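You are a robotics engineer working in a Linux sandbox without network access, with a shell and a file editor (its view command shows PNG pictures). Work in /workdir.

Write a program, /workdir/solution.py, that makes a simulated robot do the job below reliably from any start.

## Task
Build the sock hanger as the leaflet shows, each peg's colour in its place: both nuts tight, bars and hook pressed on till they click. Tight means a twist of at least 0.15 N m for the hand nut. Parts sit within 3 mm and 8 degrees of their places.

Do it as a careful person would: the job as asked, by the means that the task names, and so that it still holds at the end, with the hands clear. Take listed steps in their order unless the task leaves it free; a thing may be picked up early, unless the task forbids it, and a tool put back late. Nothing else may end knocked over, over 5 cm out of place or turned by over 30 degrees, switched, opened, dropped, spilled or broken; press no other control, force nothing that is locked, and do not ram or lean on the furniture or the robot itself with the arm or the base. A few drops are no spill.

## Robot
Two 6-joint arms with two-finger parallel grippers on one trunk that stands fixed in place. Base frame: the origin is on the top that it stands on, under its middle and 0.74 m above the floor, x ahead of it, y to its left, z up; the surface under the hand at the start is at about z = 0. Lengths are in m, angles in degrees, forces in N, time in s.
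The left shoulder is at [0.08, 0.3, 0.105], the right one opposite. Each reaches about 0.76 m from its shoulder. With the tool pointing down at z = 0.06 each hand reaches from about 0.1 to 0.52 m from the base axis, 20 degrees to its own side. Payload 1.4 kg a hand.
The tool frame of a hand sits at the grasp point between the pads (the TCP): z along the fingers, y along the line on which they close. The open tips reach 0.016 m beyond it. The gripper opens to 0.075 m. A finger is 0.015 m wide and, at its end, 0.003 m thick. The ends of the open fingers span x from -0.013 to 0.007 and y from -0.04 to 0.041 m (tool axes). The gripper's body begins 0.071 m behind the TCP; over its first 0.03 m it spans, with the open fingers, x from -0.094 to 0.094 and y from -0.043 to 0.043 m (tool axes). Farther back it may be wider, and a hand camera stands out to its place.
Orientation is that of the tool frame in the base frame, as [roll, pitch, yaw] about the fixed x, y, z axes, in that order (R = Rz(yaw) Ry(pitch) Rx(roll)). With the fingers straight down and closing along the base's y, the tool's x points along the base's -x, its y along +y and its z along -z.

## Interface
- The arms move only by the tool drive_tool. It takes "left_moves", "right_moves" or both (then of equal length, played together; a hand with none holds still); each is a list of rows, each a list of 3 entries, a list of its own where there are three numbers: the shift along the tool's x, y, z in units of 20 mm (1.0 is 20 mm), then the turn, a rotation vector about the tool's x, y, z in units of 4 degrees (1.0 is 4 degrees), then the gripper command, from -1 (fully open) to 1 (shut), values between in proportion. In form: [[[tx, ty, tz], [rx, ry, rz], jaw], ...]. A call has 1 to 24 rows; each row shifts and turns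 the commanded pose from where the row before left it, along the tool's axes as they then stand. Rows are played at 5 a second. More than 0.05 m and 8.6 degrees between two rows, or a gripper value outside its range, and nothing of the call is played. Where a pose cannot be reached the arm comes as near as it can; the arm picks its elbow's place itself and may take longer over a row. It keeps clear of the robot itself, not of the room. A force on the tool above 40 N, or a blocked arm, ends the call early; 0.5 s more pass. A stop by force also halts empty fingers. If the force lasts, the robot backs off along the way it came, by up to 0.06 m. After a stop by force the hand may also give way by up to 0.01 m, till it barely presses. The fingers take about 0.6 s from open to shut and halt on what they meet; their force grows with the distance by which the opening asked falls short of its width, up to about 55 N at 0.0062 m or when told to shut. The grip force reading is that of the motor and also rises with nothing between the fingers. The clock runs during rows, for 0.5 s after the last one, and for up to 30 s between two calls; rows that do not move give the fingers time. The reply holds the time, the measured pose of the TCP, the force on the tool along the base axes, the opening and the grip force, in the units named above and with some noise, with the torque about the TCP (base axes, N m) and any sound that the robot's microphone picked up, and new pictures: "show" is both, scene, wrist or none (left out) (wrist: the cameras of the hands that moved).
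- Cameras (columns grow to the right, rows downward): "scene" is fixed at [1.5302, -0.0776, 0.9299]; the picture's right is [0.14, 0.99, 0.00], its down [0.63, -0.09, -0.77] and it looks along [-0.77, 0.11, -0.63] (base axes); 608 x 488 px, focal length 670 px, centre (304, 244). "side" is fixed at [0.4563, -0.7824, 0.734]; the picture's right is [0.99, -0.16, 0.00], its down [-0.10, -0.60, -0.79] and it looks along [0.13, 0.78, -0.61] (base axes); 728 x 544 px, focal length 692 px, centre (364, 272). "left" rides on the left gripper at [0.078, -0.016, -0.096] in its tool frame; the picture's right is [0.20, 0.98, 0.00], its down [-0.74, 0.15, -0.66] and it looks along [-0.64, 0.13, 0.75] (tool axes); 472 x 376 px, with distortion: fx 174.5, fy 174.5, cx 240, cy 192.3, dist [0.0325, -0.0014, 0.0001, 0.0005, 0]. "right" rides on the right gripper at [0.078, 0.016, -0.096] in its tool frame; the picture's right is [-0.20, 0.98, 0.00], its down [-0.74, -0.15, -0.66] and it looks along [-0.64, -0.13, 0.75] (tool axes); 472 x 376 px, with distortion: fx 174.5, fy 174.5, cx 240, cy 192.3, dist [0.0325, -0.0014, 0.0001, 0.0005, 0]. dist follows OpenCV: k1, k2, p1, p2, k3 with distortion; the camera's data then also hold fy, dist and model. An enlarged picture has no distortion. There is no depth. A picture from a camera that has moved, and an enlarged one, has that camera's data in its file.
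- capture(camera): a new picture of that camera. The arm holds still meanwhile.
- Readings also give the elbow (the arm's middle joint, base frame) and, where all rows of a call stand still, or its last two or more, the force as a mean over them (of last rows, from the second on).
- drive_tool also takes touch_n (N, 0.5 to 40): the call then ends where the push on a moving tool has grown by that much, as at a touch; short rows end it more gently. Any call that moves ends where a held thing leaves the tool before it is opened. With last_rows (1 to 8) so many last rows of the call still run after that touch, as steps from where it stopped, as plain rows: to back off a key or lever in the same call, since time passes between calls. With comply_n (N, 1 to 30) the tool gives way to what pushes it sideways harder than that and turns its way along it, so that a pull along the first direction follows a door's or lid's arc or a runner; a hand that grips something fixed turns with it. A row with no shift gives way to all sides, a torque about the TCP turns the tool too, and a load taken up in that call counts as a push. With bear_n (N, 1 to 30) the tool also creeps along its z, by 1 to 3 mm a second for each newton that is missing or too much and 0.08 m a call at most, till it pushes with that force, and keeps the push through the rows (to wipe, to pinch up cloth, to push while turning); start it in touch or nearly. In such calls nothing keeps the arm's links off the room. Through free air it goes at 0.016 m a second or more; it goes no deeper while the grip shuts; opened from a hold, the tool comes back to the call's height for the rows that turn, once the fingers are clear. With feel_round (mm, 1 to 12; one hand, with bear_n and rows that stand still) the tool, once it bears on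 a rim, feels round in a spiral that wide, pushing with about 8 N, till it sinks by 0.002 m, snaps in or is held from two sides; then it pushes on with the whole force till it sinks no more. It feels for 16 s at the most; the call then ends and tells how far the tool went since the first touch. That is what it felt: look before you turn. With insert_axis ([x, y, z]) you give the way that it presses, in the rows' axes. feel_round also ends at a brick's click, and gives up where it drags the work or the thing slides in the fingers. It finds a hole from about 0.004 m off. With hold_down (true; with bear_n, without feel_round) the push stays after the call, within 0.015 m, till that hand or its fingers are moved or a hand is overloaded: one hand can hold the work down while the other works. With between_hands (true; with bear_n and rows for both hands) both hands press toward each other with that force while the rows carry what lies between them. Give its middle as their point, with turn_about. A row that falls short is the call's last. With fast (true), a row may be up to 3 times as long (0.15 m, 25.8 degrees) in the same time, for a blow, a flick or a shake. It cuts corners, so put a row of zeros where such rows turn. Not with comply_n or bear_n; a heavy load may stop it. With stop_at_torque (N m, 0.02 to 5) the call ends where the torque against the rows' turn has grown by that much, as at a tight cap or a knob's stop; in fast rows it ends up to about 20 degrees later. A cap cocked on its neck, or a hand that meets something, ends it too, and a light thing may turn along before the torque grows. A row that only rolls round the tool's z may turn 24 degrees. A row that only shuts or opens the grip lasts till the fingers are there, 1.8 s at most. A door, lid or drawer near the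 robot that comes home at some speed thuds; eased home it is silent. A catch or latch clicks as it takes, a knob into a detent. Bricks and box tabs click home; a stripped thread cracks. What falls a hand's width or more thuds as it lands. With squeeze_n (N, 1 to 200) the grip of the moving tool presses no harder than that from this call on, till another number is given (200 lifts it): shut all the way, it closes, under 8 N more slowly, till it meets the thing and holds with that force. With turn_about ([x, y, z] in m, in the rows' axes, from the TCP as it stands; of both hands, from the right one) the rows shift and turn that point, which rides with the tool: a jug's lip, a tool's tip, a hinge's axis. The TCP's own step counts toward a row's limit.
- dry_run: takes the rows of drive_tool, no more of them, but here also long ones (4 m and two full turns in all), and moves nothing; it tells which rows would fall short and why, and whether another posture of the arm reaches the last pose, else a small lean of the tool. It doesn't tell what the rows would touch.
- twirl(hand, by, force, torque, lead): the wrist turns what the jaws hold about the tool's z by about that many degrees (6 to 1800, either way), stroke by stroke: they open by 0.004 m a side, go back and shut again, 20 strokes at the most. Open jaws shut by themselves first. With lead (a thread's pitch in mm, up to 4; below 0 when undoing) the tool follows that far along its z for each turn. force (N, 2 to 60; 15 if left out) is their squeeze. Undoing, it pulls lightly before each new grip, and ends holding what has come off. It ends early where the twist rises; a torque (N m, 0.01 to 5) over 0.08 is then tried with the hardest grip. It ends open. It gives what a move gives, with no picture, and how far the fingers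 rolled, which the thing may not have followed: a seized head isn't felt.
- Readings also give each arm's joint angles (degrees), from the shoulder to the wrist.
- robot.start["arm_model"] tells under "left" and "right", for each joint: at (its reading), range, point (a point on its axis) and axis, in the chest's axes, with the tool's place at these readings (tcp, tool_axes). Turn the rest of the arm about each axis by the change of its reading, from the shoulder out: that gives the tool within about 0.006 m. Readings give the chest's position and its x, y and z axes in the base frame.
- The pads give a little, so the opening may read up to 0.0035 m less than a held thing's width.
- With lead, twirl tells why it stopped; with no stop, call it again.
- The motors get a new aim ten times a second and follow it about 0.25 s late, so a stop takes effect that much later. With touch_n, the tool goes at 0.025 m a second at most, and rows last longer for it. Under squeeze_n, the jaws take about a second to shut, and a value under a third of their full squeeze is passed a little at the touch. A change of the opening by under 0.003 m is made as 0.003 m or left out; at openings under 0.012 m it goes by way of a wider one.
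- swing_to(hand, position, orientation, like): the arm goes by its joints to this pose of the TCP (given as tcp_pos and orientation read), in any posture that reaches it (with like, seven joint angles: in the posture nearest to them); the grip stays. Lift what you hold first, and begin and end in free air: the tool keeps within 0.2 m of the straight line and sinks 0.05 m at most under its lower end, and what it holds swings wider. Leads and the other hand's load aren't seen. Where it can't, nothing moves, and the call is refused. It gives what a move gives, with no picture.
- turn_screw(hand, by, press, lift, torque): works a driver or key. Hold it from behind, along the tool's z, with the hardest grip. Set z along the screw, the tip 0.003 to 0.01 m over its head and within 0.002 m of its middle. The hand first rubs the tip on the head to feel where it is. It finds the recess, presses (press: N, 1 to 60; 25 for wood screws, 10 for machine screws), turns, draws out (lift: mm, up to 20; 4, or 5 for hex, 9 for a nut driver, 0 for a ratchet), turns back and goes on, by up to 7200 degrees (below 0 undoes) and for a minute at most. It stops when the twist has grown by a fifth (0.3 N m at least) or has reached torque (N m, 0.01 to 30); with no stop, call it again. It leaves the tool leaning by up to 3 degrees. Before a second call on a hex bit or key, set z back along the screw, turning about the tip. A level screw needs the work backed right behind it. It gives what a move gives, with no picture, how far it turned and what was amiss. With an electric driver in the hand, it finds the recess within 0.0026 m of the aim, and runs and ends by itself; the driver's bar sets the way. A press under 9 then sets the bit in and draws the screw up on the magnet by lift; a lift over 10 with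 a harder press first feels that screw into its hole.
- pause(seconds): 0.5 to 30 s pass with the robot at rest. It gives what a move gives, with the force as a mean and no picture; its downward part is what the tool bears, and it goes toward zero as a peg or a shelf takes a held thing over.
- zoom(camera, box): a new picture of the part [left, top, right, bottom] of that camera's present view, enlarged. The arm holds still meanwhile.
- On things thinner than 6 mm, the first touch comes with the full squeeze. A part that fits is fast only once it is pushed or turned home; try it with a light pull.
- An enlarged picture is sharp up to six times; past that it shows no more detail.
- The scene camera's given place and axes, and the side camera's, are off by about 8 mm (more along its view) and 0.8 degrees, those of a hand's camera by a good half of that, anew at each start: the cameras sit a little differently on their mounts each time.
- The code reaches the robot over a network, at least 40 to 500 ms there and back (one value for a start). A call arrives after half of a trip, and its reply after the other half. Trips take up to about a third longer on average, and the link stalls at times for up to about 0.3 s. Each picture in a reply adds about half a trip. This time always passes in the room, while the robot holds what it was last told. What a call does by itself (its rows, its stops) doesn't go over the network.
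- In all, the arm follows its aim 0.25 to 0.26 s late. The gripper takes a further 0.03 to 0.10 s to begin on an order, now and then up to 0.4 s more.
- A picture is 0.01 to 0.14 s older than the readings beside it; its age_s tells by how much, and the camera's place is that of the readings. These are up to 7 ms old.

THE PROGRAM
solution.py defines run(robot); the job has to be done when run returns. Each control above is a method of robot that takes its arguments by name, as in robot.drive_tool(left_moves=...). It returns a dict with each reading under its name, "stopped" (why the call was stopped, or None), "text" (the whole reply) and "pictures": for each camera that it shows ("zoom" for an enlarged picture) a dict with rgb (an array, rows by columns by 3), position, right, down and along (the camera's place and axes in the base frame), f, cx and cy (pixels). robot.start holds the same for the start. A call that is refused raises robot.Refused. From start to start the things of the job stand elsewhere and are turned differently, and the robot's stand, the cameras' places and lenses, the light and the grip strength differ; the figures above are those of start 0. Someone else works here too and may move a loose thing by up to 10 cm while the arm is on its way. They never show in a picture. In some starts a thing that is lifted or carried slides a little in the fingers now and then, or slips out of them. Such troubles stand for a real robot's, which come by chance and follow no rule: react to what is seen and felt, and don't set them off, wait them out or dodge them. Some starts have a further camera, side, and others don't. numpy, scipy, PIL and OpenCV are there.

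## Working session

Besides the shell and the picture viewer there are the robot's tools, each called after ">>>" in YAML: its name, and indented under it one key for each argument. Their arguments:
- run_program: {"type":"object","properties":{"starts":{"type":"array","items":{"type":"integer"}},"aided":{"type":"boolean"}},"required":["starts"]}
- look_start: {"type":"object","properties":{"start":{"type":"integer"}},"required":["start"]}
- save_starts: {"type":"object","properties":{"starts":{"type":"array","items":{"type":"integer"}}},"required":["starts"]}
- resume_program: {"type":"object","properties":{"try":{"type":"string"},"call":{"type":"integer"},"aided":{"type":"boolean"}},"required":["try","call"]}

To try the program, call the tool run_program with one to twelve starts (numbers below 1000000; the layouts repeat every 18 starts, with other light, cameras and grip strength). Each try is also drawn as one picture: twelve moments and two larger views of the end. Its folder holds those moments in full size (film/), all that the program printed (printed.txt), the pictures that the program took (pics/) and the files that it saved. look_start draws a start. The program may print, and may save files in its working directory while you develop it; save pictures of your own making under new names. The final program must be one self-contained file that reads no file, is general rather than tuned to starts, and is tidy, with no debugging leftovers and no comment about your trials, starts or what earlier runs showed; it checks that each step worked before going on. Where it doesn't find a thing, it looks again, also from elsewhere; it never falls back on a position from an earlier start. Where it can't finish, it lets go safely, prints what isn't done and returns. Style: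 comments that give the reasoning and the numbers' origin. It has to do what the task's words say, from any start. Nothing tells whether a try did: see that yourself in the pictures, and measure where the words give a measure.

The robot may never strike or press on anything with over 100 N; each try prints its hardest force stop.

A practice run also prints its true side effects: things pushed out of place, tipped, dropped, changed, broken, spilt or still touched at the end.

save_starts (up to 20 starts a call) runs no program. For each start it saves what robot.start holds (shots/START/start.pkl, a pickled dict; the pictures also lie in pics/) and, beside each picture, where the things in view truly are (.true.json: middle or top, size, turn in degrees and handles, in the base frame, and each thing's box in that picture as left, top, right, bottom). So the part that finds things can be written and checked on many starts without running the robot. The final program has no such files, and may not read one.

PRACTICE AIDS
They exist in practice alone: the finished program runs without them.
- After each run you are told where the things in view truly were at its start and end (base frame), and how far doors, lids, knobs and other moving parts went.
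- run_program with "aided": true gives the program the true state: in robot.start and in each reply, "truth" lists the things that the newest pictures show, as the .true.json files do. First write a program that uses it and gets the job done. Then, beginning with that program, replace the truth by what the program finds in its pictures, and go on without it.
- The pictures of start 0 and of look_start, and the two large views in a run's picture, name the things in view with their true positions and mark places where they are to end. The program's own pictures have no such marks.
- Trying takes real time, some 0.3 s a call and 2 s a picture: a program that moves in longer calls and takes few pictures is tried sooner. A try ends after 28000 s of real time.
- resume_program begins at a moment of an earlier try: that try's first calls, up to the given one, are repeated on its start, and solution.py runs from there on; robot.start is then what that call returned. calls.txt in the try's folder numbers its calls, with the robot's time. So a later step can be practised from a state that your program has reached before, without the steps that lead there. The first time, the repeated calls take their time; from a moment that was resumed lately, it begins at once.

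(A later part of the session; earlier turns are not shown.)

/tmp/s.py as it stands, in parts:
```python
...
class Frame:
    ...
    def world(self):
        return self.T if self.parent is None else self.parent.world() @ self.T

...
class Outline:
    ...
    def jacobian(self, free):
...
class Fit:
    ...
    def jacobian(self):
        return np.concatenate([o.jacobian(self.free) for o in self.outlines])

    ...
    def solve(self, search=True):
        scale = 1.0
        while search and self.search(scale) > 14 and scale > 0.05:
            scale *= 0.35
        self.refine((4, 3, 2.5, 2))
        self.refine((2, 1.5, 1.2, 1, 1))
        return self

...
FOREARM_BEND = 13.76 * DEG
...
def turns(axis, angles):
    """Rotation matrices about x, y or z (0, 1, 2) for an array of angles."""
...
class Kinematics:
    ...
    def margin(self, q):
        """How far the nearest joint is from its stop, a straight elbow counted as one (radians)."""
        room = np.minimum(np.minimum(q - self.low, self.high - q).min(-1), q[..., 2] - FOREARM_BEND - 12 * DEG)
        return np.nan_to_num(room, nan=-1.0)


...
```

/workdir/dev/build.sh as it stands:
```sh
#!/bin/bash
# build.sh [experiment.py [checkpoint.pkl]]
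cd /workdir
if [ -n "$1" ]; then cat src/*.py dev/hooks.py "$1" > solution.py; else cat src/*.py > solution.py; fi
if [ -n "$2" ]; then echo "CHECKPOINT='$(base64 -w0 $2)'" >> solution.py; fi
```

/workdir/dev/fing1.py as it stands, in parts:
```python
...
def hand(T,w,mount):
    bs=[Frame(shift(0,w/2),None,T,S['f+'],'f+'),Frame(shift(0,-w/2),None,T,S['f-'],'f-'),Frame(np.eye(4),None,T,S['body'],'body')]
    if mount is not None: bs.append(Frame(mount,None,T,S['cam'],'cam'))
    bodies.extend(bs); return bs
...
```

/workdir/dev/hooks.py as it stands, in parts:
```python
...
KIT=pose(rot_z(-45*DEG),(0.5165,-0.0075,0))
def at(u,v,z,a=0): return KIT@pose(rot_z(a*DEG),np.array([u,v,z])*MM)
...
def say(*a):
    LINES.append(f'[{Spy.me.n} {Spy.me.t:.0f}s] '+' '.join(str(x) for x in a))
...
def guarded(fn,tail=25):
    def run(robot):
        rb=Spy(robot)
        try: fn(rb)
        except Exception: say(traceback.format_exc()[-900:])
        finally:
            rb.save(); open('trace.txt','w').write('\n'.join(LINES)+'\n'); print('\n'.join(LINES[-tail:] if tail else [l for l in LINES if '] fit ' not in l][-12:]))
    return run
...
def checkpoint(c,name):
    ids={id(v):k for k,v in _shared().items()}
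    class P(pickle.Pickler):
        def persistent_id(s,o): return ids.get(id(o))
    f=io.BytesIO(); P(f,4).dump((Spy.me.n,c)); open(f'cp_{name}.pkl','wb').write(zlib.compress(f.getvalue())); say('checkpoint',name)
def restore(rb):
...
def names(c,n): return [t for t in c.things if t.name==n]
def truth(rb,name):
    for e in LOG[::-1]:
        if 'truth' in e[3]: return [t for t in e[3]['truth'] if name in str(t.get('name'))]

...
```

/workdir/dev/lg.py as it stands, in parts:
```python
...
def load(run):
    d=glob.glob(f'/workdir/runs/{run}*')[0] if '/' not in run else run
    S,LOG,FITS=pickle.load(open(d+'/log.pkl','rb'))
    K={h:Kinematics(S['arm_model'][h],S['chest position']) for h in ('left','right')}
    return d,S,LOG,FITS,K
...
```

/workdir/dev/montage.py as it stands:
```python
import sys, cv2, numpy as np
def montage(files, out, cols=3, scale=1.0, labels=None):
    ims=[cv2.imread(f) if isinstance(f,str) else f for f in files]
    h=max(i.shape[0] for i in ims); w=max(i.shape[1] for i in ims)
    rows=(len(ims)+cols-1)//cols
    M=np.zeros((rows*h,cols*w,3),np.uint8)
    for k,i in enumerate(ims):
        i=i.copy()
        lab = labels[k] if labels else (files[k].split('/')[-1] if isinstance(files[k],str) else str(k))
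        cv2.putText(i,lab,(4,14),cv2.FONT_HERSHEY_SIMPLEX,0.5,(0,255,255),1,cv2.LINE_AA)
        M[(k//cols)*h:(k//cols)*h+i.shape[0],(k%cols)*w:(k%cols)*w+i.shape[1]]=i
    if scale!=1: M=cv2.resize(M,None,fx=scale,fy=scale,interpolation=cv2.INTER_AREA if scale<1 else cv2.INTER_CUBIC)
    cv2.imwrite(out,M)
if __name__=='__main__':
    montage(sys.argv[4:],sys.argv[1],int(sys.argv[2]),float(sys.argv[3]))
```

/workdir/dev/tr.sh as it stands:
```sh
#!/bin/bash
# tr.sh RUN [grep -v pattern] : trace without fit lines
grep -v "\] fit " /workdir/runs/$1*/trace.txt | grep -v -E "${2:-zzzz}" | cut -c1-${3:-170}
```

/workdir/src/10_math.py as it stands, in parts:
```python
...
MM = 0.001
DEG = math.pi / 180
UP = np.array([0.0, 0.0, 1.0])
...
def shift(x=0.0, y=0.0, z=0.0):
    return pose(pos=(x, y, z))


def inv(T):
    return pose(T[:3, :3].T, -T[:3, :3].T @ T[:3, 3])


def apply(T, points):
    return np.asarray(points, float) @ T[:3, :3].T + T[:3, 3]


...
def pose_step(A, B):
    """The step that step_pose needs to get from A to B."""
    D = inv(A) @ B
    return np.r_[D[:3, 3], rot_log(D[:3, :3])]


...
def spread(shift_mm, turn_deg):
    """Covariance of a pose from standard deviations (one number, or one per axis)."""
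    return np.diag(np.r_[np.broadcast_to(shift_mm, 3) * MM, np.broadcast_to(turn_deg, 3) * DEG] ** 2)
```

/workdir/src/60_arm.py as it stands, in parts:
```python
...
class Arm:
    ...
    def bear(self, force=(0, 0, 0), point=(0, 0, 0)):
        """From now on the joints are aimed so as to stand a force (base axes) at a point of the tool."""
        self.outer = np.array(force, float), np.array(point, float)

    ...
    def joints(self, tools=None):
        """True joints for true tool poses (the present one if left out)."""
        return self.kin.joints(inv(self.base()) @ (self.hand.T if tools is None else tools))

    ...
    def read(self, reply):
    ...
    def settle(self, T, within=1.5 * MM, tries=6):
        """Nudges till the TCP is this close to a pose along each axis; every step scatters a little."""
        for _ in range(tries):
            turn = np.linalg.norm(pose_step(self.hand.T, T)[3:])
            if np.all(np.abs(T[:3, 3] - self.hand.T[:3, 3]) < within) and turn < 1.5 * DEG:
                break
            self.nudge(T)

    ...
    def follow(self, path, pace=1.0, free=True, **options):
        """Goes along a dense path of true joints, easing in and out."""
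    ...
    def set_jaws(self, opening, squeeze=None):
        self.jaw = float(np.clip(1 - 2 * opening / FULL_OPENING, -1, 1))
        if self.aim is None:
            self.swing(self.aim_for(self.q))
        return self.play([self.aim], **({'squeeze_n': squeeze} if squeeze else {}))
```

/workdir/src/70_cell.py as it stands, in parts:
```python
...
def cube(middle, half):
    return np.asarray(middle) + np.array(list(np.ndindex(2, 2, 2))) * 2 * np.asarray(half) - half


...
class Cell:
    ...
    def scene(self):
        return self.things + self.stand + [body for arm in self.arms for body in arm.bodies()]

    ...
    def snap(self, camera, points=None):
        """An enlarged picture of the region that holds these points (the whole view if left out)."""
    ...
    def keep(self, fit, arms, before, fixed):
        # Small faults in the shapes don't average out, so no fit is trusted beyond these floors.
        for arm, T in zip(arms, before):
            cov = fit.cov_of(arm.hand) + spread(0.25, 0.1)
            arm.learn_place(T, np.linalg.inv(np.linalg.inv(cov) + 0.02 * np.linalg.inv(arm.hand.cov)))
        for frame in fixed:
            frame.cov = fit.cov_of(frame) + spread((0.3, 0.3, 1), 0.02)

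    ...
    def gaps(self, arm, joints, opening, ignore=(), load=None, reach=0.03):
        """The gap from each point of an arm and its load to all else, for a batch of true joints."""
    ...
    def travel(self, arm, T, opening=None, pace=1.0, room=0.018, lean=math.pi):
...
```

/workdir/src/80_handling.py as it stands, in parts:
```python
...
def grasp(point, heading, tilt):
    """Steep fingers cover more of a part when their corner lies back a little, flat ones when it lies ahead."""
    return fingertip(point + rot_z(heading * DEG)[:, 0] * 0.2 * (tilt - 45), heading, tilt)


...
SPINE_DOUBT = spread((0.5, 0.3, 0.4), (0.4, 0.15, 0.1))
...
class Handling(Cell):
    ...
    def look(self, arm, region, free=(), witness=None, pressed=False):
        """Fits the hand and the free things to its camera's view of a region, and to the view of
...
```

View /workdir/view/m29.png

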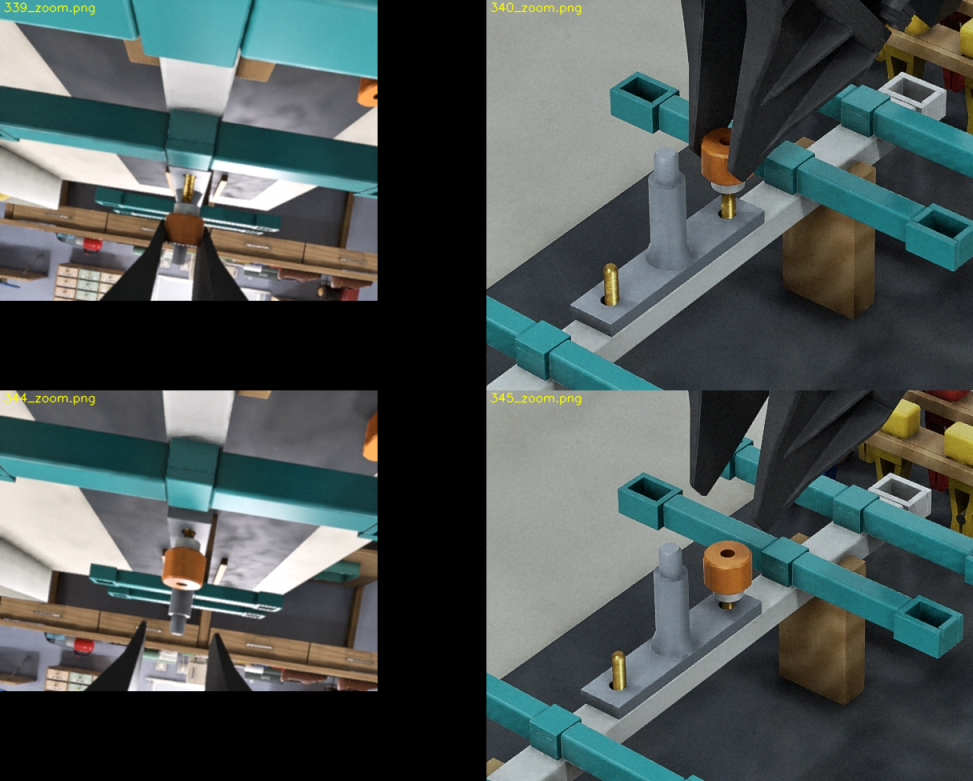

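```bash
cd /workdir && cat > dev/e20.py <<'E'
def sweep(c,arm,nut,floor=9):
    best=(0,None)
    H=np.arange(135,-136,-3)+math.degrees(math.atan2(*(nut.world()[:3,3]-arm.kin.base)[1::-1]))
    for t in range(35,61,5):
        local=np.array([grasp(np.array([0,0,floor]),h,t) for h in H]); J=arm.joints(shift(*nut.world()[:3,3])@local)
        ok=(arm.kin.margin(J)>5*DEG)&(J[:,2]-FOREARM_BEND>28*DEG)
        if ok.any(): ok[ok]=c.gaps(arm,J[ok],.034,[nut],reach=.012).min(1)>4*MM
        runs=np.split(np.arange(len(H)),np.nonzero(np.diff(ok))[0]+1); r=max((r for r in runs if ok[r[0]]),key=len,default=[])
        if len(r): say('tilt',t,H[r[[0,-1]]]+45,J[r[0]]/DEG,J[r[-1]]/DEG)
        if len(r)>best[0]+1: best=(len(r),local[r])
    return best[1]
def wrench(a,way,p):
    tau=a.STIFFNESS*(a.aim-a.q-a.lag[:,0]-way*a.lag[:,1]); return np.linalg.solve(a.kin.jacobian(a.q,p).T,tau)
def tr(rb):
    for t in truth(rb,'nut') or []: say('   truth',(apply(inv(KIT),t['middle'])*1e3),t.get('turn',t.get('turned')),{k:v for k,v in t.items() if k not in('name','middle','size','box')})
def main(rb):
    c=restore(rb); L,R=c.arms; sp=c.spine; nut=names(c,'nut')[0]; a=L
    S=sweep(c,a,nut)
    at_=lambda:shift(*nut.world()[:3,3])@S
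    c.travel(a,shift(z=.025)@at_()[0],.034)
    for k in range(8):
        nut.cov=spread((.3,.3,1),.3); sp.cov=SPINE_DOUBT
        c.look(a,cube(nut.world()[:3,3],.06),[nut,sp],nut).keep(); say('nut',nut.T[:3,3]*1e3,'spine',pose_step(at(0,0,88),sp.T)*MMD); tr(rb)
        W=at_(); a.settle(W[0],2*MM,4); say(' start',(a.hand.T-W[0])[:3,3]*1e3)
        a.set_jaws(0,15); w=a.width
        a.bear(1.5*UP,apply(inv(a.hand.T),nut.world()[:3,3]))
        r=a.follow(a.joints(W),free=False); say(' end',w,a.width,(a.hand.T-W[-1])[:3,3]*1e3,'wrench',wrench(a,a.slack,nut.world()[:3,3]),a.force,a.torque)
        if k in(0,7):
            for cam in c.fixed: c.snap(cam,cube(nut.world()[:3,3],.04))
        a.bear(); a.set_jaws(.034)
        a.follow(a.joints(W[::-1]))
    for cam in c.fixed: c.snap(cam,cube(nut.world()[:3,3],.04))
    tr(rb); checkpoint(c,'turned')
run=guarded(main,0)
E
dev/build.sh dev/e20.py runs/029_start2/cp_nut.pkl && python3 dev/mock.py 2 | tail -3; grep -v "] fit" /tmp/trace.txt | head; python3 -c "
import json;print(json.load(open('/workdir/shots/2/pics/000_scene.true.json'))[-1] if 0 else open(__import__('glob').glob('/workdir/shots/2/**/*scene.true.json',recursive=True)[0]).read()[-500:])"
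```

```text
[370 119s]  end 0.0 0.0 [-0.83  3.02 -7.49] wrench [-0.01 -0.04  0.01  0.    0.   -0.02] [-0.4  0.9 -0.3] [-0.04 -0.02 -0.01]
[377 126s] checkpoint turned
mock ok: calls 72 pictures 22 time 127 cpu 2.0
[305 0s] tilt 35 [ 68.81 -45.19] [-41.08  46.3   42.16  75.65 -30.54 -59.8 ] [-27.73  45.19  44.43  73.69  31.11  58.  ]
[305 0s] tilt 40 [ 71.81 -51.19] [-42.86  44.86  46.1   73.37 -36.3  -63.74] [-25.79  46.37  43.62  75.63  37.76  65.63]
[305 0s] tilt 45 [ 74.81 -54.19] [-44.62  44.78  47.86  72.83 -42.14 -67.99] [-24.06  46.56  44.97  75.54  43.57  70.06]
[305 0s] tilt 50 [ 77.81 -57.19] [-46.31  45.99  47.59  74.12 -47.99 -72.75] [-22.4   48.14  44.05  77.47  49.34  75.09]
[305 0s] tilt 55 [ 26.81 -42.19] [-39.08  15.39 102.79   9.61 -16.18 -12.48] [-22.05  31.27  76.3   42.86  48.55  51.57]
[305 0s] tilt 60 [80.81 44.81] [-49.24  47.6   49.3   74.63 -58.82 -79.3 ] [-44.69  18.58 100.62  10.74 -36.51 -26.37]
[308 4s] nut [-37.39   0.19  13.17] spine [ 1.27 -0.02  0.38  0.7   0.02 -0.03]
[309 6s]  start [ 0.57 -0.44  1.26]
[312 13s]  end 0.0 0.0 [-0.55  2.86 -7.49] wrench [ 0.02  0.    0.06  0.01  0.02 -0.04] [-0.4  0.9 -0.3] [-0.04 -0.02 -0.01]
[319 21s] nut [-37.39   0.19  13.17] spine [ 1.27 -0.02  0.38  0.7   0.02 -0.03]
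ross bar", "centre": [0.703, -0.194, 0.027], "size": [0.019, 0.189, 0.014], "yaw": 135.0, "tilt": 0, "foot_top_z": [0.02, 0.034], "box": [135, 324, 219, 381]}, {"name": "cross bar", "centre": [0.674, -0.165, 0.027], "size": [0.019, 0.189, 0.014], "yaw": 135.0, "tilt": 0, "foot_top_z": [0.02, 0.034], "box": [152, 312, 235, 367]}, {"name": "hand nut", "centre": [0.608, 0.042, 0.019], "size": [0.022, 0.022, 0.022], "yaw": 135.0, "tilt": 0, "foot_top_z": [0.008, 0.03], "box": [295, 300, 306, 314]}]}
```

```bash
cd /workdir && sed -i "s/apply(inv(KIT),t\['middle'\])\*1e3),t.get('turn',t.get('turned')),{k:v for k,v in t.items() if k not in('name','middle','size','box')})/apply(inv(KIT),t['centre'])*1e3),{k:v for k,v in t.items() if k not in('name','centre','size','box')})/" dev/e20.py && dev/build.sh dev/e20.py runs/029_start2/cp_nut.pkl && python3 dev/mock.py 2 | tail -1
```

```text
mock ok: calls 72 pictures 22 time 127 cpu 2.1
```

>>> resume_program:
  try: "029_start2"
  call: 305
  aided: true

```text
start 2: the program ran to its end; ended at 442 s after 61 calls; force stops 0; side effects: none; picture: runs/030_start2/film.png
truly, at the start (base frame, m): hanging peg middle [0.387, 0.187, 0.055], turned 135.0 degrees; hanging peg middle [0.29, 0.089, 0.055], turned 135.0 degrees; hanging peg middle [0.324, 0.185, 0.055], turned 135.0 degrees; hanging peg middle [0.42, 0.219, 0.055], turned 135.0 degrees; hanging peg middle [0.322, 0.122, 0.055], turned 135.0 degrees; hanging peg middle [0.356, 0.218, 0.055], turned 135.0 degrees; hanging peg middle [0.259, 0.12, 0.055], turned 135.0 degrees; hanging peg middle [0.355, 0.154, 0.055], turned 135.0 degrees; hanging peg middle [0.389, 0.25, 0.055], turned 135.0 degrees; hanging peg middle [0.291, 0.153, 0.055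], turned 135.0 degrees; hanger post middle [0.318, 0.269, 0.038], turned -135.0 degrees; cross bar middle [0.761, -0.252, 0.027], turned 135.0 degrees; cross bar middle [0.732, -0.223, 0.027], turned 135.0 degrees; cross bar middle [0.703, -0.194, 0.027], turned 135.0 degrees; cross bar middle [0.674, -0.165, 0.027], turned 135.0 degrees; hand nut middle [0.608, 0.042, 0.019], turned 135.0 degrees
truly, at the end (base frame, m): hanging peg middle [0.387, 0.186, 0.055], turned 135.0 degrees; hanging peg middle [0.289, 0.089, 0.055], turned 135.0 degrees; hanging peg middle [0.323, 0.185, 0.055], turned 135.0 degrees; hanging peg middle [0.42, 0.219, 0.055], turned 135.0 degrees; hanging peg middle [0.322, 0.121, 0.055], turned 135.0 degrees; hanging peg middle [0.356, 0.218, 0.055], turned 135.0 degrees; hanging peg middle [0.258, 0.12, 0.055], turned 135.0 degrees; hanging peg middle [0.355, 0.154, 0.055], turned 135.0 degrees; hanging peg middle [0.389, 0.25, 0.055], turned 135.0 degrees; hanging peg middle [0.291, 0.153, 0.055], turned 135.0 degrees; hanger post middle [0.515, -0.009, 0.118], turned 135.0 degrees; cross bar middle [0.61, -0.104, 0.095], turned 135.0 degrees; cross bar middle [0.571, -0.065, 0.095], turned 133.0 degrees; cross bar middle [0.458, 0.049, 0.095], turned 134.0 degrees; cross bar middle [0.42, 0.088, 0.095], turned 135.0 degrees; hand nut middle [0.488, 0.019, 0.109], turned 146.0 degrees
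[346 396s]  start [-0.82  1.43 -1.67]
[348 404s]  end 0.02 0.02 [ 1.8   0.95 -2.6 ] wrench [27.89 -5.48 12.6   3.95  6.52 -5.74] [-2.4  0.4 -0.2] [-0.01 -0.02  0.08]
[352 411s] nut [-38.24  -0.35  10.18] spine [-0.59 -0.52  0.13  0.65  0.04  0.02]
[352 411s]    truth [-38.89  -1.41 110.  ] {'yaw': 56.0, 'tilt': 0, 'foot_top_z': [0.099, 0.121]}
[352 411s]  start [-1.01  0.88 -0.94]
[354 419s]  end 0.02 0.02 [ 2.13  0.28 -1.77] wrench [-25.     5.18 -12.55  -3.31  -5.71   4.69] [ 8.  -1.4  5.4] [ 0.06  0.08 -0.04]
[358 426s] nut [-38.25  -0.35   9.83] spine [-0.59 -0.5   0.2   0.65  0.03  0.01]
[358 426s]    truth [-38.89  -1.41 109.  ] {'yaw': -79.0, 'tilt': 0, 'foot_top_z': [0.098, 0.12]}
[358 426s]  start [-0.75  0.1  -0.6 ]
[360 434s]  end 0.02 0.02 [ 2.41  1.83 -2.65] wrench [ 2.26 -1.04  0.64  0.58  0.6  -0.65] [-7.6  2.2  1. ] [0.1  0.04 0.05]
[366 442s]    truth [-38.89  -1.41 109.  ] {'yaw': 146.0, 'tilt': 0, 'foot_top_z': [0.098, 0.12]}
[366 442s] checkpoint turned
```

```bash
cd /workdir && dev/tr.sh 030 "tilt [0-9]" 200; python3 dev/montage.py view/m30.png 2 0.8 $(ls runs/030_start2/pics/*zoom.png | sort -V | tail -4)
```

```text
[308 315s] nut [-37.41   0.21  13.04] spine [ 0.8  -0.3   0.06  0.63  0.08 -0.05]
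[308 315s]    truth [-37.48  -1.41 112.  ] {'yaw': 138.0, 'tilt': 0, 'foot_top_z': [0.101, 0.123]}
[311 319s]  start [-0.21  0.51  1.69]
[314 327s]  end 0.0204 0.0198 [ 0.45 -2.07  1.67] wrench [13.87 -2.69  5.23  2.08  3.23 -2.83] [-7.6  0.8 -0.3] [0.01 0.08 0.05]
[321 335s] nut [-37.78   0.13  12.36] spine [ 0.5  -0.23  0.19  0.66  0.08 -0.05]
[321 335s]    truth [-38.18  -0.71 112.  ] {'yaw': 9.0, 'tilt': 0, 'foot_top_z': [0.101, 0.123]}
[321 335s]  start [ 0.49  0.82 -0.14]
[323 343s]  end 0.0198 0.0198 [ 0.87 -0.54  0.33] wrench [ 4.43 -0.92  0.99  0.76  1.03 -1.05] [-6.7  1.4 -0.3] [0.08 0.07 0.04]
[327 350s] nut [-37.95  -0.03  11.82] spine [-0.19 -0.15  0.21  0.63  0.07 -0.07]
[327 350s]    truth [-38.89  -1.41 111.  ] {'yaw': -125.0, 'tilt': 0, 'foot_top_z': [0.1, 0.122]}
[327 350s]  start [ 0.47  1.41 -0.59]
[329 358s]  end 0.0198 0.0198 [ 1.34 -0.69  0.47] wrench [-12.4    2.67  -7.34  -1.65  -2.87   2.22] [-3.7  0.5  0.9] [0.05 0.11 0.07]
[333 365s] nut [-38.15  -0.12  11.36] spine [-0.39 -0.26  0.18  0.64  0.06 -0.09]
[333 365s]    truth [-38.89  -1.41 111.  ] {'yaw': 100.0, 'tilt': 0, 'foot_top_z': [0.1, 0.122]}
[334 366s]  start [ 0.55 -1.49  0.37]
[336 374s]  end 0.0198 0.0198 [1.51 0.8  0.47] wrench [ 3.63 -1.33  0.46  0.7   0.88 -0.85] [-6.8  0.8 -0.1] [0.06 0.08 0.06]
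[340 381s] nut [-38.09  -0.24  11.01] spine [-0.49 -0.41  0.16  0.65  0.06 -0.01]
[340 381s]    truth [-38.89  -1.41 110.  ] {'yaw': -34.0, 'tilt': 0, 'foot_top_z': [0.099, 0.121]}
[340 381s]  start [-1.27  0.95  1.09]
[342 389s]  end 0.02 0.02 [ 1.69  1.25 -2.08] wrench [16.43 -3.18  6.86  2.27  3.89 -3.42] [-5.6  0.9  0.5] [0.08 0.08 0.  ]
[346 396s] nut [-38.2   -0.34  10.55] spine [-0.53 -0.46  0.15  0.65  0.05 -0.  ]
[346 396s]    truth [-38.89  -1.41 110.  ] {'yaw': -169.0, 'tilt': 0, 'foot_top_z': [0.099, 0.121]}
[346 396s]  start [-0.82  1.43 -1.67]
[348 404s]  end 0.02 0.02 [ 1.8   0.95 -2.6 ] wrench [27.89 -5.48 12.6   3.95  6.52 -5.74] [-2.4  0.4 -0.2] [-0.01 -0.02  0.08]
[352 411s] nut [-38.24  -0.35  10.18] spine [-0.59 -0.52  0.13  0.65  0.04  0.02]
[352 411s]    truth [-38.89  -1.41 110.  ] {'yaw': 56.0, 'tilt': 0, 'foot_top_z': [0.099, 0.121]}
[352 411s]  start [-1.01  0.88 -0.94]
[354 419s]  end 0.02 0.02 [ 2.13  0.28 -1.77] wrench [-25.     5.18 -12.55  -3.31  -5.71   4.69] [ 8.  -1.4  5.4] [ 0.06  0.08 -0.04]
[358 426s] nut [-38.25  -0.35   9.83] spine [-0.59 -0.5   0.2   0.65  0.03  0.01]
[358 426s]    truth [-38.89  -1.41 109.  ] {'yaw': -79.0, 'tilt': 0, 'foot_top_z': [0.098, 0.12]}
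[358 426s]  start [-0.75  0.1  -0.6 ]
[360 434s]  end 0.02 0.02 [ 2.41  1.83 -2.65] wrench [ 2.26 -1.04  0.64  0.58  0.6  -0.65] [-7.6  2.2  1. ] [0.1  0.04 0.05]
[366 442s]    truth [-38.89  -1.41 109.  ] {'yaw': 146.0, 'tilt': 0, 'foot_top_z': [0.098, 0.12]}
[366 442s] checkpoint turned
```

View /workdir/view/m30.png

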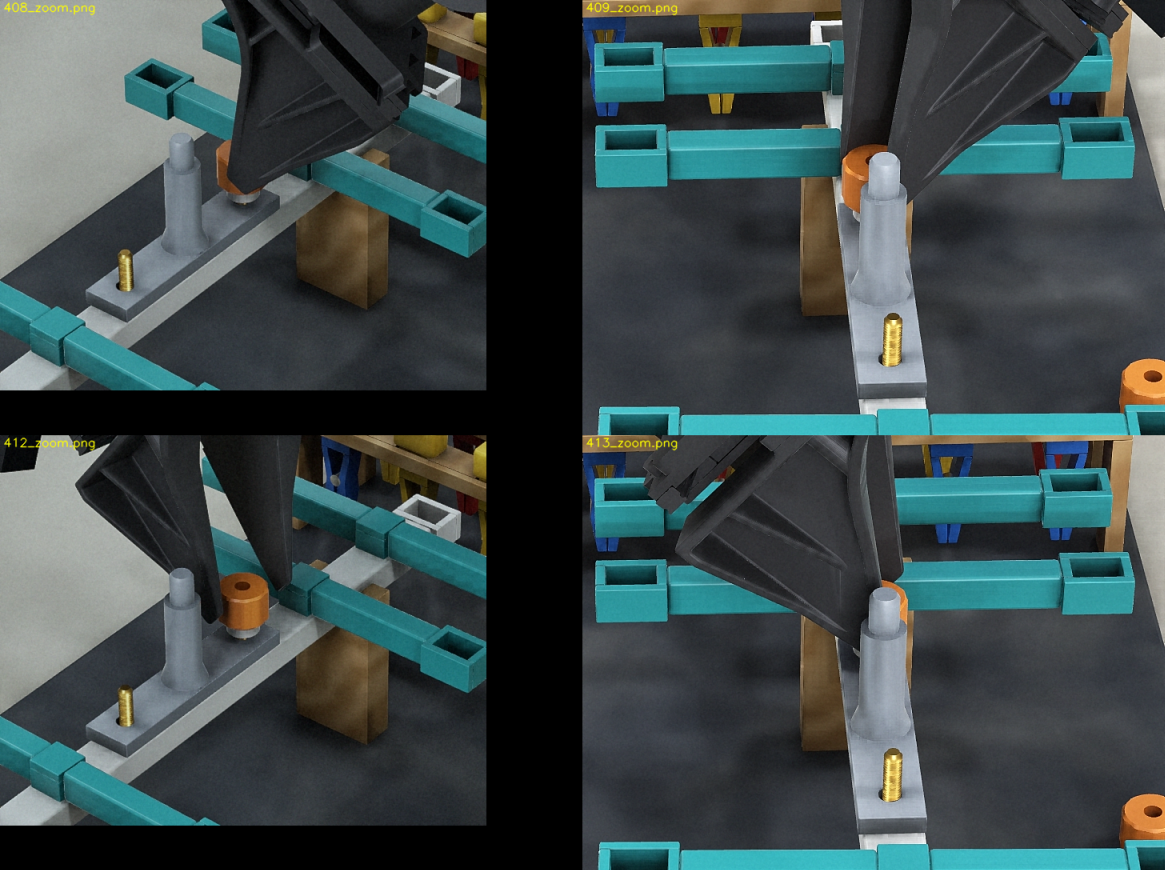

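```bash
cd /workdir
python3 - <<'E'
s=open('/workdir/dev/e20.py').read()
s=s[:s.index('def wrench')].replace("        if len(r): say('tilt',t,H[r[[0,-1]]]+45,J[r[0]]/DEG,J[r[-1]]/DEG)\n","")
s+='''
def wrench(a,way,p):
    tau=a.STIFFNESS*(a.aim-a.q-a.lag[:,0]-way*a.lag[:,1]); J=a.kin.jacobian(a.q,p); S=np.diag([2,2,2,.1,.1,.5])**2
    return S@J@np.linalg.solve(J.T@S@J+np.diag(a.STIFFNESS*(a.SCATTER+a.BAND*[.3,1,1,.5,.3,.3]))**2,tau)
def tr(rb):
    t=(truth(rb,'nut') or [{}])[0]; return t.get('yaw'),t.get('foot_top_z')
def main(rb):
    c=restore(rb); L,R=c.arms; sp=c.spine; nut=names(c,'nut')[0]; a=L
    S=sweep(c,a,nut)
    at_=lambda:shift(*nut.world()[:3,3])@S
    def look():
        nut.cov=spread((.3,.3,1),.3); sp.cov=SPINE_DOUBT
        c.look(a,cube(nut.world()[:3,3],.06),[nut,sp]).keep(); say('nut',nut.T[:3,3]*1e3,'spine',pose_step(at(0,0,88),sp.T)*MMD,tr(rb))
    for k in range(8):
        if k%2==0: look()
        if nut.T[2,3]<.0077: break
        W=at_(); a.settle(W[0],2.5*MM,3)
        a.set_jaws(0,15); a.bear(1.5*UP,apply(inv(a.hand.T),nut.world()[:3,3]))
        r=a.follow(a.joints(W),1.25,free=False); say(' end',a.width,(a.hand.T-W[-1])[:3,3]*1e3,wrench(a,a.slack,nut.world()[:3,3]),a.torque,tr(rb)); nut.T[2,3]-=.00037
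        a.bear(); a.set_jaws(.034)
        a.follow(a.joints(W[::-1]),1.25)
    checkpoint(c,'near')
    for sq in (10,10,10,15,22,32,55):
        look(); W=at_(); a.settle(W[0],2.5*MM,3)
        r=a.set_jaws(0,sq); a.bear(1.5*UP,apply(inv(a.hand.T),nut.world()[:3,3]))
        for i in range(0,len(W)-5,5):
            if sq>10 and i>20: break
            r=a.follow(a.joints(W[i:i+6]),.7,free=False); say(sq,i*3,r['left_grasp_force'],a.width,wrench(a,a.slack,nut.world()[:3,3]),a.torque,tr(rb)); n=i+6
        a.bear(); a.set_jaws(.034); say('open',tr(rb))
        a.follow(a.joints(W[:n][::-1]),1.25)
    look()
run=guarded(main,0)
'''
open('/workdir/dev/e21.py','w').write(s)
E
dev/build.sh dev/e21.py runs/030_start2/cp_turned.pkl && python3 dev/mock.py 2 | tail -1
```

```text
mock ok: calls 105 pictures 12 time 203 cpu 2.3
```

>>> resume_program:
  try: "030_start2"
  call: 366
  aided: true

```text
start 2: the program ran to its end; ended at 657 s after 107 calls; force stops 0; side effects: none; picture: runs/031_start2/film.png
truly, at the start (base frame, m): hanging peg middle [0.387, 0.187, 0.055], turned 135.0 degrees; hanging peg middle [0.29, 0.089, 0.055], turned 135.0 degrees; hanging peg middle [0.324, 0.185, 0.055], turned 135.0 degrees; hanging peg middle [0.42, 0.219, 0.055], turned 135.0 degrees; hanging peg middle [0.322, 0.122, 0.055], turned 135.0 degrees; hanging peg middle [0.356, 0.218, 0.055], turned 135.0 degrees; hanging peg middle [0.259, 0.12, 0.055], turned 135.0 degrees; hanging peg middle [0.355, 0.154, 0.055], turned 135.0 degrees; hanging peg middle [0.389, 0.25, 0.055], turned 135.0 degrees; hanging peg middle [0.291, 0.153, 0.055], turned 135.0 degrees; hanger post middle [0.318, 0.269, 0.038], turned -135.0 degrees; cross bar middle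 [0.761, -0.252, 0.027], turned 135.0 degrees; cross bar middle [0.732, -0.223, 0.027], turned 135.0 degrees; cross bar middle [0.703, -0.194, 0.027], turned 135.0 degrees; cross bar middle [0.674, -0.165, 0.027], turned 135.0 degrees; hand nut middle [0.608, 0.042, 0.019], turned 135.0 degrees
truly, at the end (base frame, m): hanging peg middle [0.385, 0.191, 0.055], turned 134.0 degrees; hanging peg middle [0.285, 0.096, 0.055], turned 134.0 degrees; hanging peg middle [0.321, 0.191, 0.055], turned 134.0 degrees; hanging peg middle [0.418, 0.223, 0.055], turned 134.0 degrees; hanging peg middle [0.318, 0.128, 0.055], turned 134.0 degrees; hanging peg middle [0.354, 0.223, 0.055], turned 134.0 degrees; hanging peg middle [0.255, 0.128, 0.055], turned 134.0 degrees; hanging peg middle [0.352, 0.16, 0.055], turned 134.0 degrees; hanging peg middle [0.388, 0.255, 0.055], turned 134.0 degrees; hanging peg middle [0.288, 0.16, 0.055], turned 134.0 degrees; hanger post middle [0.509, -0.004, 0.117], turned 133.0 degrees; cross bar middle [0.602, -0.102, 0.095], turned 133.0 degrees; cross bar middle [0.564, -0.062, 0.095], turned 131.0 degrees; cross bar middle [0.454, 0.054, 0.095], turned 133.0 degrees; cross bar middle [0.416, 0.094, 0.095], turned 133.0 degrees; hand nut middle [0.483, 0.024, 0.106], turned 79.0 degrees
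[458 633s] 32 30 29.7 0.0204 [ 1.18  0.71 -0.9  -0.    0.01 -0.46] [-0.01 -0.06  0.3 ] (113.0, [0.092, 0.114])
[459 635s] 32 45 32.5 0.0208 [ 0.26  0.47 -0.67  0.01  0.   -0.23] [0.08 0.1  0.28] (112.0, [0.091, 0.113])
[460 636s] 32 60 28.3 0.02 [ 0.02  0.21 -0.67  0.    0.   -0.09] [-0.1  -0.06  0.04] (112.0, [0.092, 0.114])
[461 638s] open (112.0, [0.095, 0.117])
[463 641s] nut [-38.49  -0.05   5.94] spine [-1.67 -0.13 -0.21  0.96 -0.24 -0.33] (112.0, [0.095, 0.117])
[466 645s] 55 0 49.4 0.0204 [ 0.91  0.53 -0.71  0.01  0.01 -0.58] [0.09 0.06 0.57] (103.0, [0.091, 0.114])
[467 647s] 55 15 50.2 0.0206 [ 0.44  0.41 -1.04 -0.01  0.02 -0.38] [-0.1  -0.11  0.17] (102.0, [0.091, 0.113])
[468 649s] 55 30 49.9 0.0196 [ 0.01  0.56 -1.   -0.01  0.02 -0.3 ] [0.04 0.01 0.27] (102.0, [0.091, 0.113])
[469 651s] 55 45 49.7 0.0196 [ 0.4   1.31 -0.49  0.05 -0.02 -0.66] [0.13 0.27 0.82] (92.0, [0.093, 0.115])
[470 652s] 55 60 50.0 0.0196 [ 0.89  1.96 -0.9  -0.01  0.02 -0.94] [-0.12 -0.02  0.83] (80.0, [0.094, 0.117])
[471 654s] open (79.0, [0.095, 0.117])
[473 657s] nut [-38.63  -0.02   5.94] spine [-1.93 -0.26 -0.2   0.91 -0.36 -0.43] (79.0, [0.095, 0.117])
```

```bash
cd /workdir && dev/tr.sh 031 zzz 140 | sed 's/^\[\([0-9]*\) [0-9]*s\]/\1/' | head -75
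```

```text
367 nut [-38.38  -0.28   9.4 ] spine [-0.69 -0.41  0.09  0.83  0.09 -0.02] (146.0, [0.098, 0.12])
372  end 0.0198 [1.66 0.36 2.52] [-0.34  0.14 -2.33  0.07 -0.03 -0.23] [0.05 0.07 0.07] (10.0, [0.098, 0.12])
379  end 0.02 [ 1.8  -0.38 -8.77] [-0.35  0.99  0.53 -0.02  0.01 -0.12] [-0.01 -0.05  0.05] (-126.0, [0.097, 0.119])
382 nut [-38.44  -0.24   8.52] spine [-0.69 -0.45  0.11  0.92  0.06 -0.01] (-126.0, [0.097, 0.119])
384  end 0.0198 [ 1.71  0.83 -0.31] [-0.41  0.08 -1.11  0.03 -0.01 -0.06] [0.03 0.02 0.09] (99.0, [0.097, 0.119])
388  end 0.0198 [1.41 0.99 2.31] [-0.55  0.26 -1.81  0.05 -0.01 -0.16] [0.06 0.1  0.05] (-35.0, [0.096, 0.119])
391 nut [-38.54  -0.19   7.79] spine [-0.76 -0.41  0.07  0.9   0.05 -0.01] (-35.0, [0.096, 0.118])
393  end 0.0198 [1.7  1.54 1.15] [-0.64  0.46 -1.39  0.03 -0.01 -0.3 ] [0.05 0.04 0.05] (-170.0, [0.096, 0.118])
395 checkpoint near
396 nut [-38.51  -0.17   7.22] spine [-0.87 -0.36  0.02  0.92  0.03  0.  ] (-171.0, [0.096, 0.118])
398 10 0 10.1 0.02 [-0.25  0.01 -0.72  0.01 -0.   -0.04] [0.05 0.03 0.03] (178.0, [0.096, 0.118])
399 10 15 9.4 0.02 [ 0.19  0.23 -1.47 -0.02  0.02 -0.09] [0.11 0.1  0.1 ] (163.0, [0.096, 0.118])
400 10 30 9.9 0.02 [-0.63  0.3  -0.67  0.01  0.   -0.01] [ 0.   -0.04  0.06] (148.0, [0.096, 0.118])
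401 10 45 9.7 0.02 [-0.54  0.54 -0.89  0.    0.01 -0.07] [-0.04 -0.07  0.06] (133.0, [0.096, 0.118])
402 10 60 9.8 0.02 [-0.74  0.91 -0.91 -0.04  0.05 -0.08] [-0.08 -0.12  0.07] (118.0, [0.096, 0.118])
403 10 75 10.5 0.02 [-0.33  0.4  -1.01  0.03 -0.01 -0.03] [-0.02 -0.07  0.08] (104.0, [0.096, 0.118])
404 10 90 9.6 0.02 [-0.55  0.91 -0.72  0.01  0.01 -0.11] [-0.05 -0.04  0.07] (89.0, [0.096, 0.118])
405 10 105 9.4 0.02 [-0.33  0.17 -1.64  0.05 -0.02 -0.03] [-0.03 -0.01  0.04] (74.0, [0.096, 0.118])
406 10 120 10.0 0.02 [-0.29  0.3  -1.15  0.02 -0.01 -0.04] [-0.02 -0.03  0.07] (59.0, [0.096, 0.118])
407 open (59.0, [0.096, 0.118])
409 nut [-38.46  -0.16   6.86] spine [-0.91 -0.37  0.04  0.91 -0.   -0.01] (59.0, [0.096, 0.118])
411 10 0 10.7 0.02 [ 0.49  0.22 -1.69 -0.03  0.03 -0.19] [ 0.06 -0.06  0.09] (44.0, [0.096, 0.118])
412 10 15 10.7 0.02 [ 0.06  0.13 -0.95 -0.01  0.01 -0.09] [-0.04 -0.07  0.05] (28.0, [0.096, 0.118])
413 10 30 11.1 0.02 [-0.2   0.36 -1.36 -0.04  0.03 -0.06] [0.04 0.08 0.08] (13.0, [0.096, 0.118])
414 10 45 11.0 0.02 [-0.43  0.52 -0.86 -0.02  0.02 -0.07] [0.08 0.08 0.11] (-2.0, [0.096, 0.118])
415 10 60 10.7 0.02 [-0.55  0.85 -0.7  -0.05  0.04 -0.11] [-0.07 -0.11  0.14] (-16.0, [0.096, 0.118])
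416 10 75 10.7 0.02 [-0.36  0.87 -0.34 -0.02  0.02 -0.15] [-0.04 -0.07  0.04] (-31.0, [0.095, 0.117])
417 10 90 10.7 0.02 [-0.02  0.17 -0.26 -0.02  0.    0.02] [-0.07 -0.05  0.07] (-47.0, [0.095, 0.117])
418 10 105 10.2 0.02 [ 0.05  0.22 -0.14 -0.02  0.01  0.01] [-0.04 -0.14  0.09] (-62.0, [0.095, 0.117])
419 10 120 10.8 0.02 [ 0.28  0.03 -0.4  -0.01  0.    0.05] [-0.04  0.    0.04] (-77.0, [0.095, 0.117])
420 open (-77.0, [0.095, 0.117])
422 nut [-38.51  -0.14   6.38] spine [-0.94 -0.37  0.03  0.96 -0.   -0.03] (-77.0, [0.095, 0.117])
424 10 0 10.3 0.0198 [ 0.54  0.31 -1.82 -0.03  0.03 -0.21] [ 0.09 -0.05  0.02] (-91.0, [0.095, 0.117])
425 10 15 10.0 0.0198 [ 0.33  0.22 -1.4  -0.02  0.02 -0.12] [ 0.01 -0.02  0.05] (-106.0, [0.095, 0.117])
426 10 30 10.8 0.0198 [ 0.25  0.34 -1.36 -0.03  0.03 -0.13] [-0.05 -0.04  0.05] (-121.0, [0.095, 0.117])
427 10 45 9.8 0.0198 [ 0.18  0.44 -1.32 -0.06  0.04 -0.14] [-0.04  0.01  0.07] (-136.0, [0.095, 0.117])
428 10 60 10.6 0.0198 [-0.18  1.18 -0.91 -0.13  0.1  -0.28] [-0.05 -0.13  0.08] (-151.0, [0.095, 0.117])
429 10 75 10.6 0.0198 [-0.1   0.58 -0.55 -0.01  0.01 -0.11] [-0.09 -0.04  0.1 ] (-166.0, [0.095, 0.117])
430 10 90 10.2 0.0198 [ 0.16  0.25 -0.83  0.01 -0.01 -0.08] [ 0.03 -0.05  0.02] (179.0, [0.095, 0.117])
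431 10 105 10.1 0.0198 [-0.25  0.97 -1.06  0.02 -0.01 -0.26] [0.03 0.01 0.03] (165.0, [0.095, 0.117])
432 10 120 10.7 0.02 [-0.19  0.41 -0.54  0.01 -0.01 -0.11] [ 0.   -0.03  0.09] (149.0, [0.091, 0.113])
433 open (149.0, [0.094, 0.116])
435 nut [-38.58  -0.11   5.91] spine [-0.91  0.02  0.06  0.95  0.01 -0.08] (149.0, [0.095, 0.117])
437 15 0 12.3 0.02 [-0.19  0.29 -0.3   0.01  0.   -0.12] [-0.05 -0.12  0.07] (135.0, [0.093, 0.116])
438 15 15 16.3 0.0208 [-0.37  0.56 -0.31  0.02 -0.   -0.2 ] [ 0.02 -0.1   0.16] (130.0, [0.094, 0.116])
439 15 30 14.4 0.0212 [ 0.07  0.71 -0.9  -0.01  0.02 -0.27] [-0.1  -0.04  0.1 ] (127.0, [0.094, 0.116])
440 15 45 13.3 0.0204 [-0.49  0.19 -0.46  0.03 -0.01  0.05] [ 0.03 -0.05  0.05] (127.0, [0.093, 0.115])
441 15 60 14.3 0.0204 [-0.03  0.46 -0.73  0.03 -0.01 -0.17] [-0.05 -0.03  0.18] (126.0, [0.094, 0.116])
442 open (126.0, [0.095, 0.117])
444 nut [-38.46  -0.1    6.08] spine [-1.21  0.06 -0.06  0.89 -0.07 -0.17] (126.0, [0.095, 0.117])
446 22 0 19.1 0.0204 [-1.39 -0.07 -0.03  0.03 -0.01  0.08] [0.06 0.   0.04] (126.0, [0.093, 0.115])
447 22 15 20.1 0.0204 [-1.33  0.41 -0.    0.03 -0.01 -0.1 ] [0.06 0.01 0.2 ] (125.0, [0.092, 0.114])
448 22 30 23.5 0.021 [-0.14  0.53 -0.88 -0.    0.02 -0.18] [-0.02 -0.02  0.17] (124.0, [0.092, 0.114])
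449 22 45 20.7 0.0204 [-0.76  0.61 -0.45  0.05 -0.02 -0.07] [-0.05 -0.15  0.07] (124.0, [0.094, 0.116])
450 22 60 18.2 0.02 [-0.35  1.18 -0.9  -0.01  0.02 -0.3 ] [-0.07 -0.09  0.27] (124.0, [0.094, 0.117])
451 open (124.0, [0.095, 0.117])
453 nut [-38.45  -0.08   5.97] spine [-1.51 -0.01 -0.14  0.96 -0.17 -0.23] (124.0, [0.095, 0.117])
456 32 0 30.0 0.0204 [-0.28  0.1  -0.3   0.01 -0.   -0.02] [0.15 0.05 0.18] (124.0, [0.091, 0.113])
457 32 15 26.2 0.0196 [ 1.63  0.63 -1.58 -0.03  0.03 -0.44] [-0.04  0.    0.25] (121.0, [0.09, 0.112])
458 32 30 29.7 0.0204 [ 1.18  0.71 -0.9  -0.    0.01 -0.46] [-0.01 -0.06  0.3 ] (113.0, [0.092, 0.114])
459 32 45 32.5 0.0208 [ 0.26  0.47 -0.67  0.01  0.   -0.23] [0.08 0.1  0.28] (112.0, [0.091, 0.113])
460 32 60 28.3 0.02 [ 0.02  0.21 -0.67  0.    0.   -0.09] [-0.1  -0.06  0.04] (112.0, [0.092, 0.114])
461 open (112.0, [0.095, 0.117])
463 nut [-38.49  -0.05   5.94] spine [-1.67 -0.13 -0.21  0.96 -0.24 -0.33] (112.0, [0.095, 0.117])
466 55 0 49.4 0.0204 [ 0.91  0.53 -0.71  0.01  0.01 -0.58] [0.09 0.06 0.57] (103.0, [0.091, 0.114])
467 55 15 50.2 0.0206 [ 0.44  0.41 -1.04 -0.01  0.02 -0.38] [-0.1  -0.11  0.17] (102.0, [0.091, 0.113])
468 55 30 49.9 0.0196 [ 0.01  0.56 -1.   -0.01  0.02 -0.3 ] [0.04 0.01 0.27] (102.0, [0.091, 0.113])
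469 55 45 49.7 0.0196 [ 0.4   1.31 -0.49  0.05 -0.02 -0.66] [0.13 0.27 0.82] (92.0, [0.093, 0.115])
470 55 60 50.0 0.0196 [ 0.89  1.96 -0.9  -0.01  0.02 -0.94] [-0.12 -0.02  0.83] (80.0, [0.094, 0.117])
471 open (79.0, [0.095, 0.117])
473 nut [-38.63  -0.02   5.94] spine [-1.93 -0.26 -0.2   0.91 -0.36 -0.43] (79.0, [0.095, 0.117])
```

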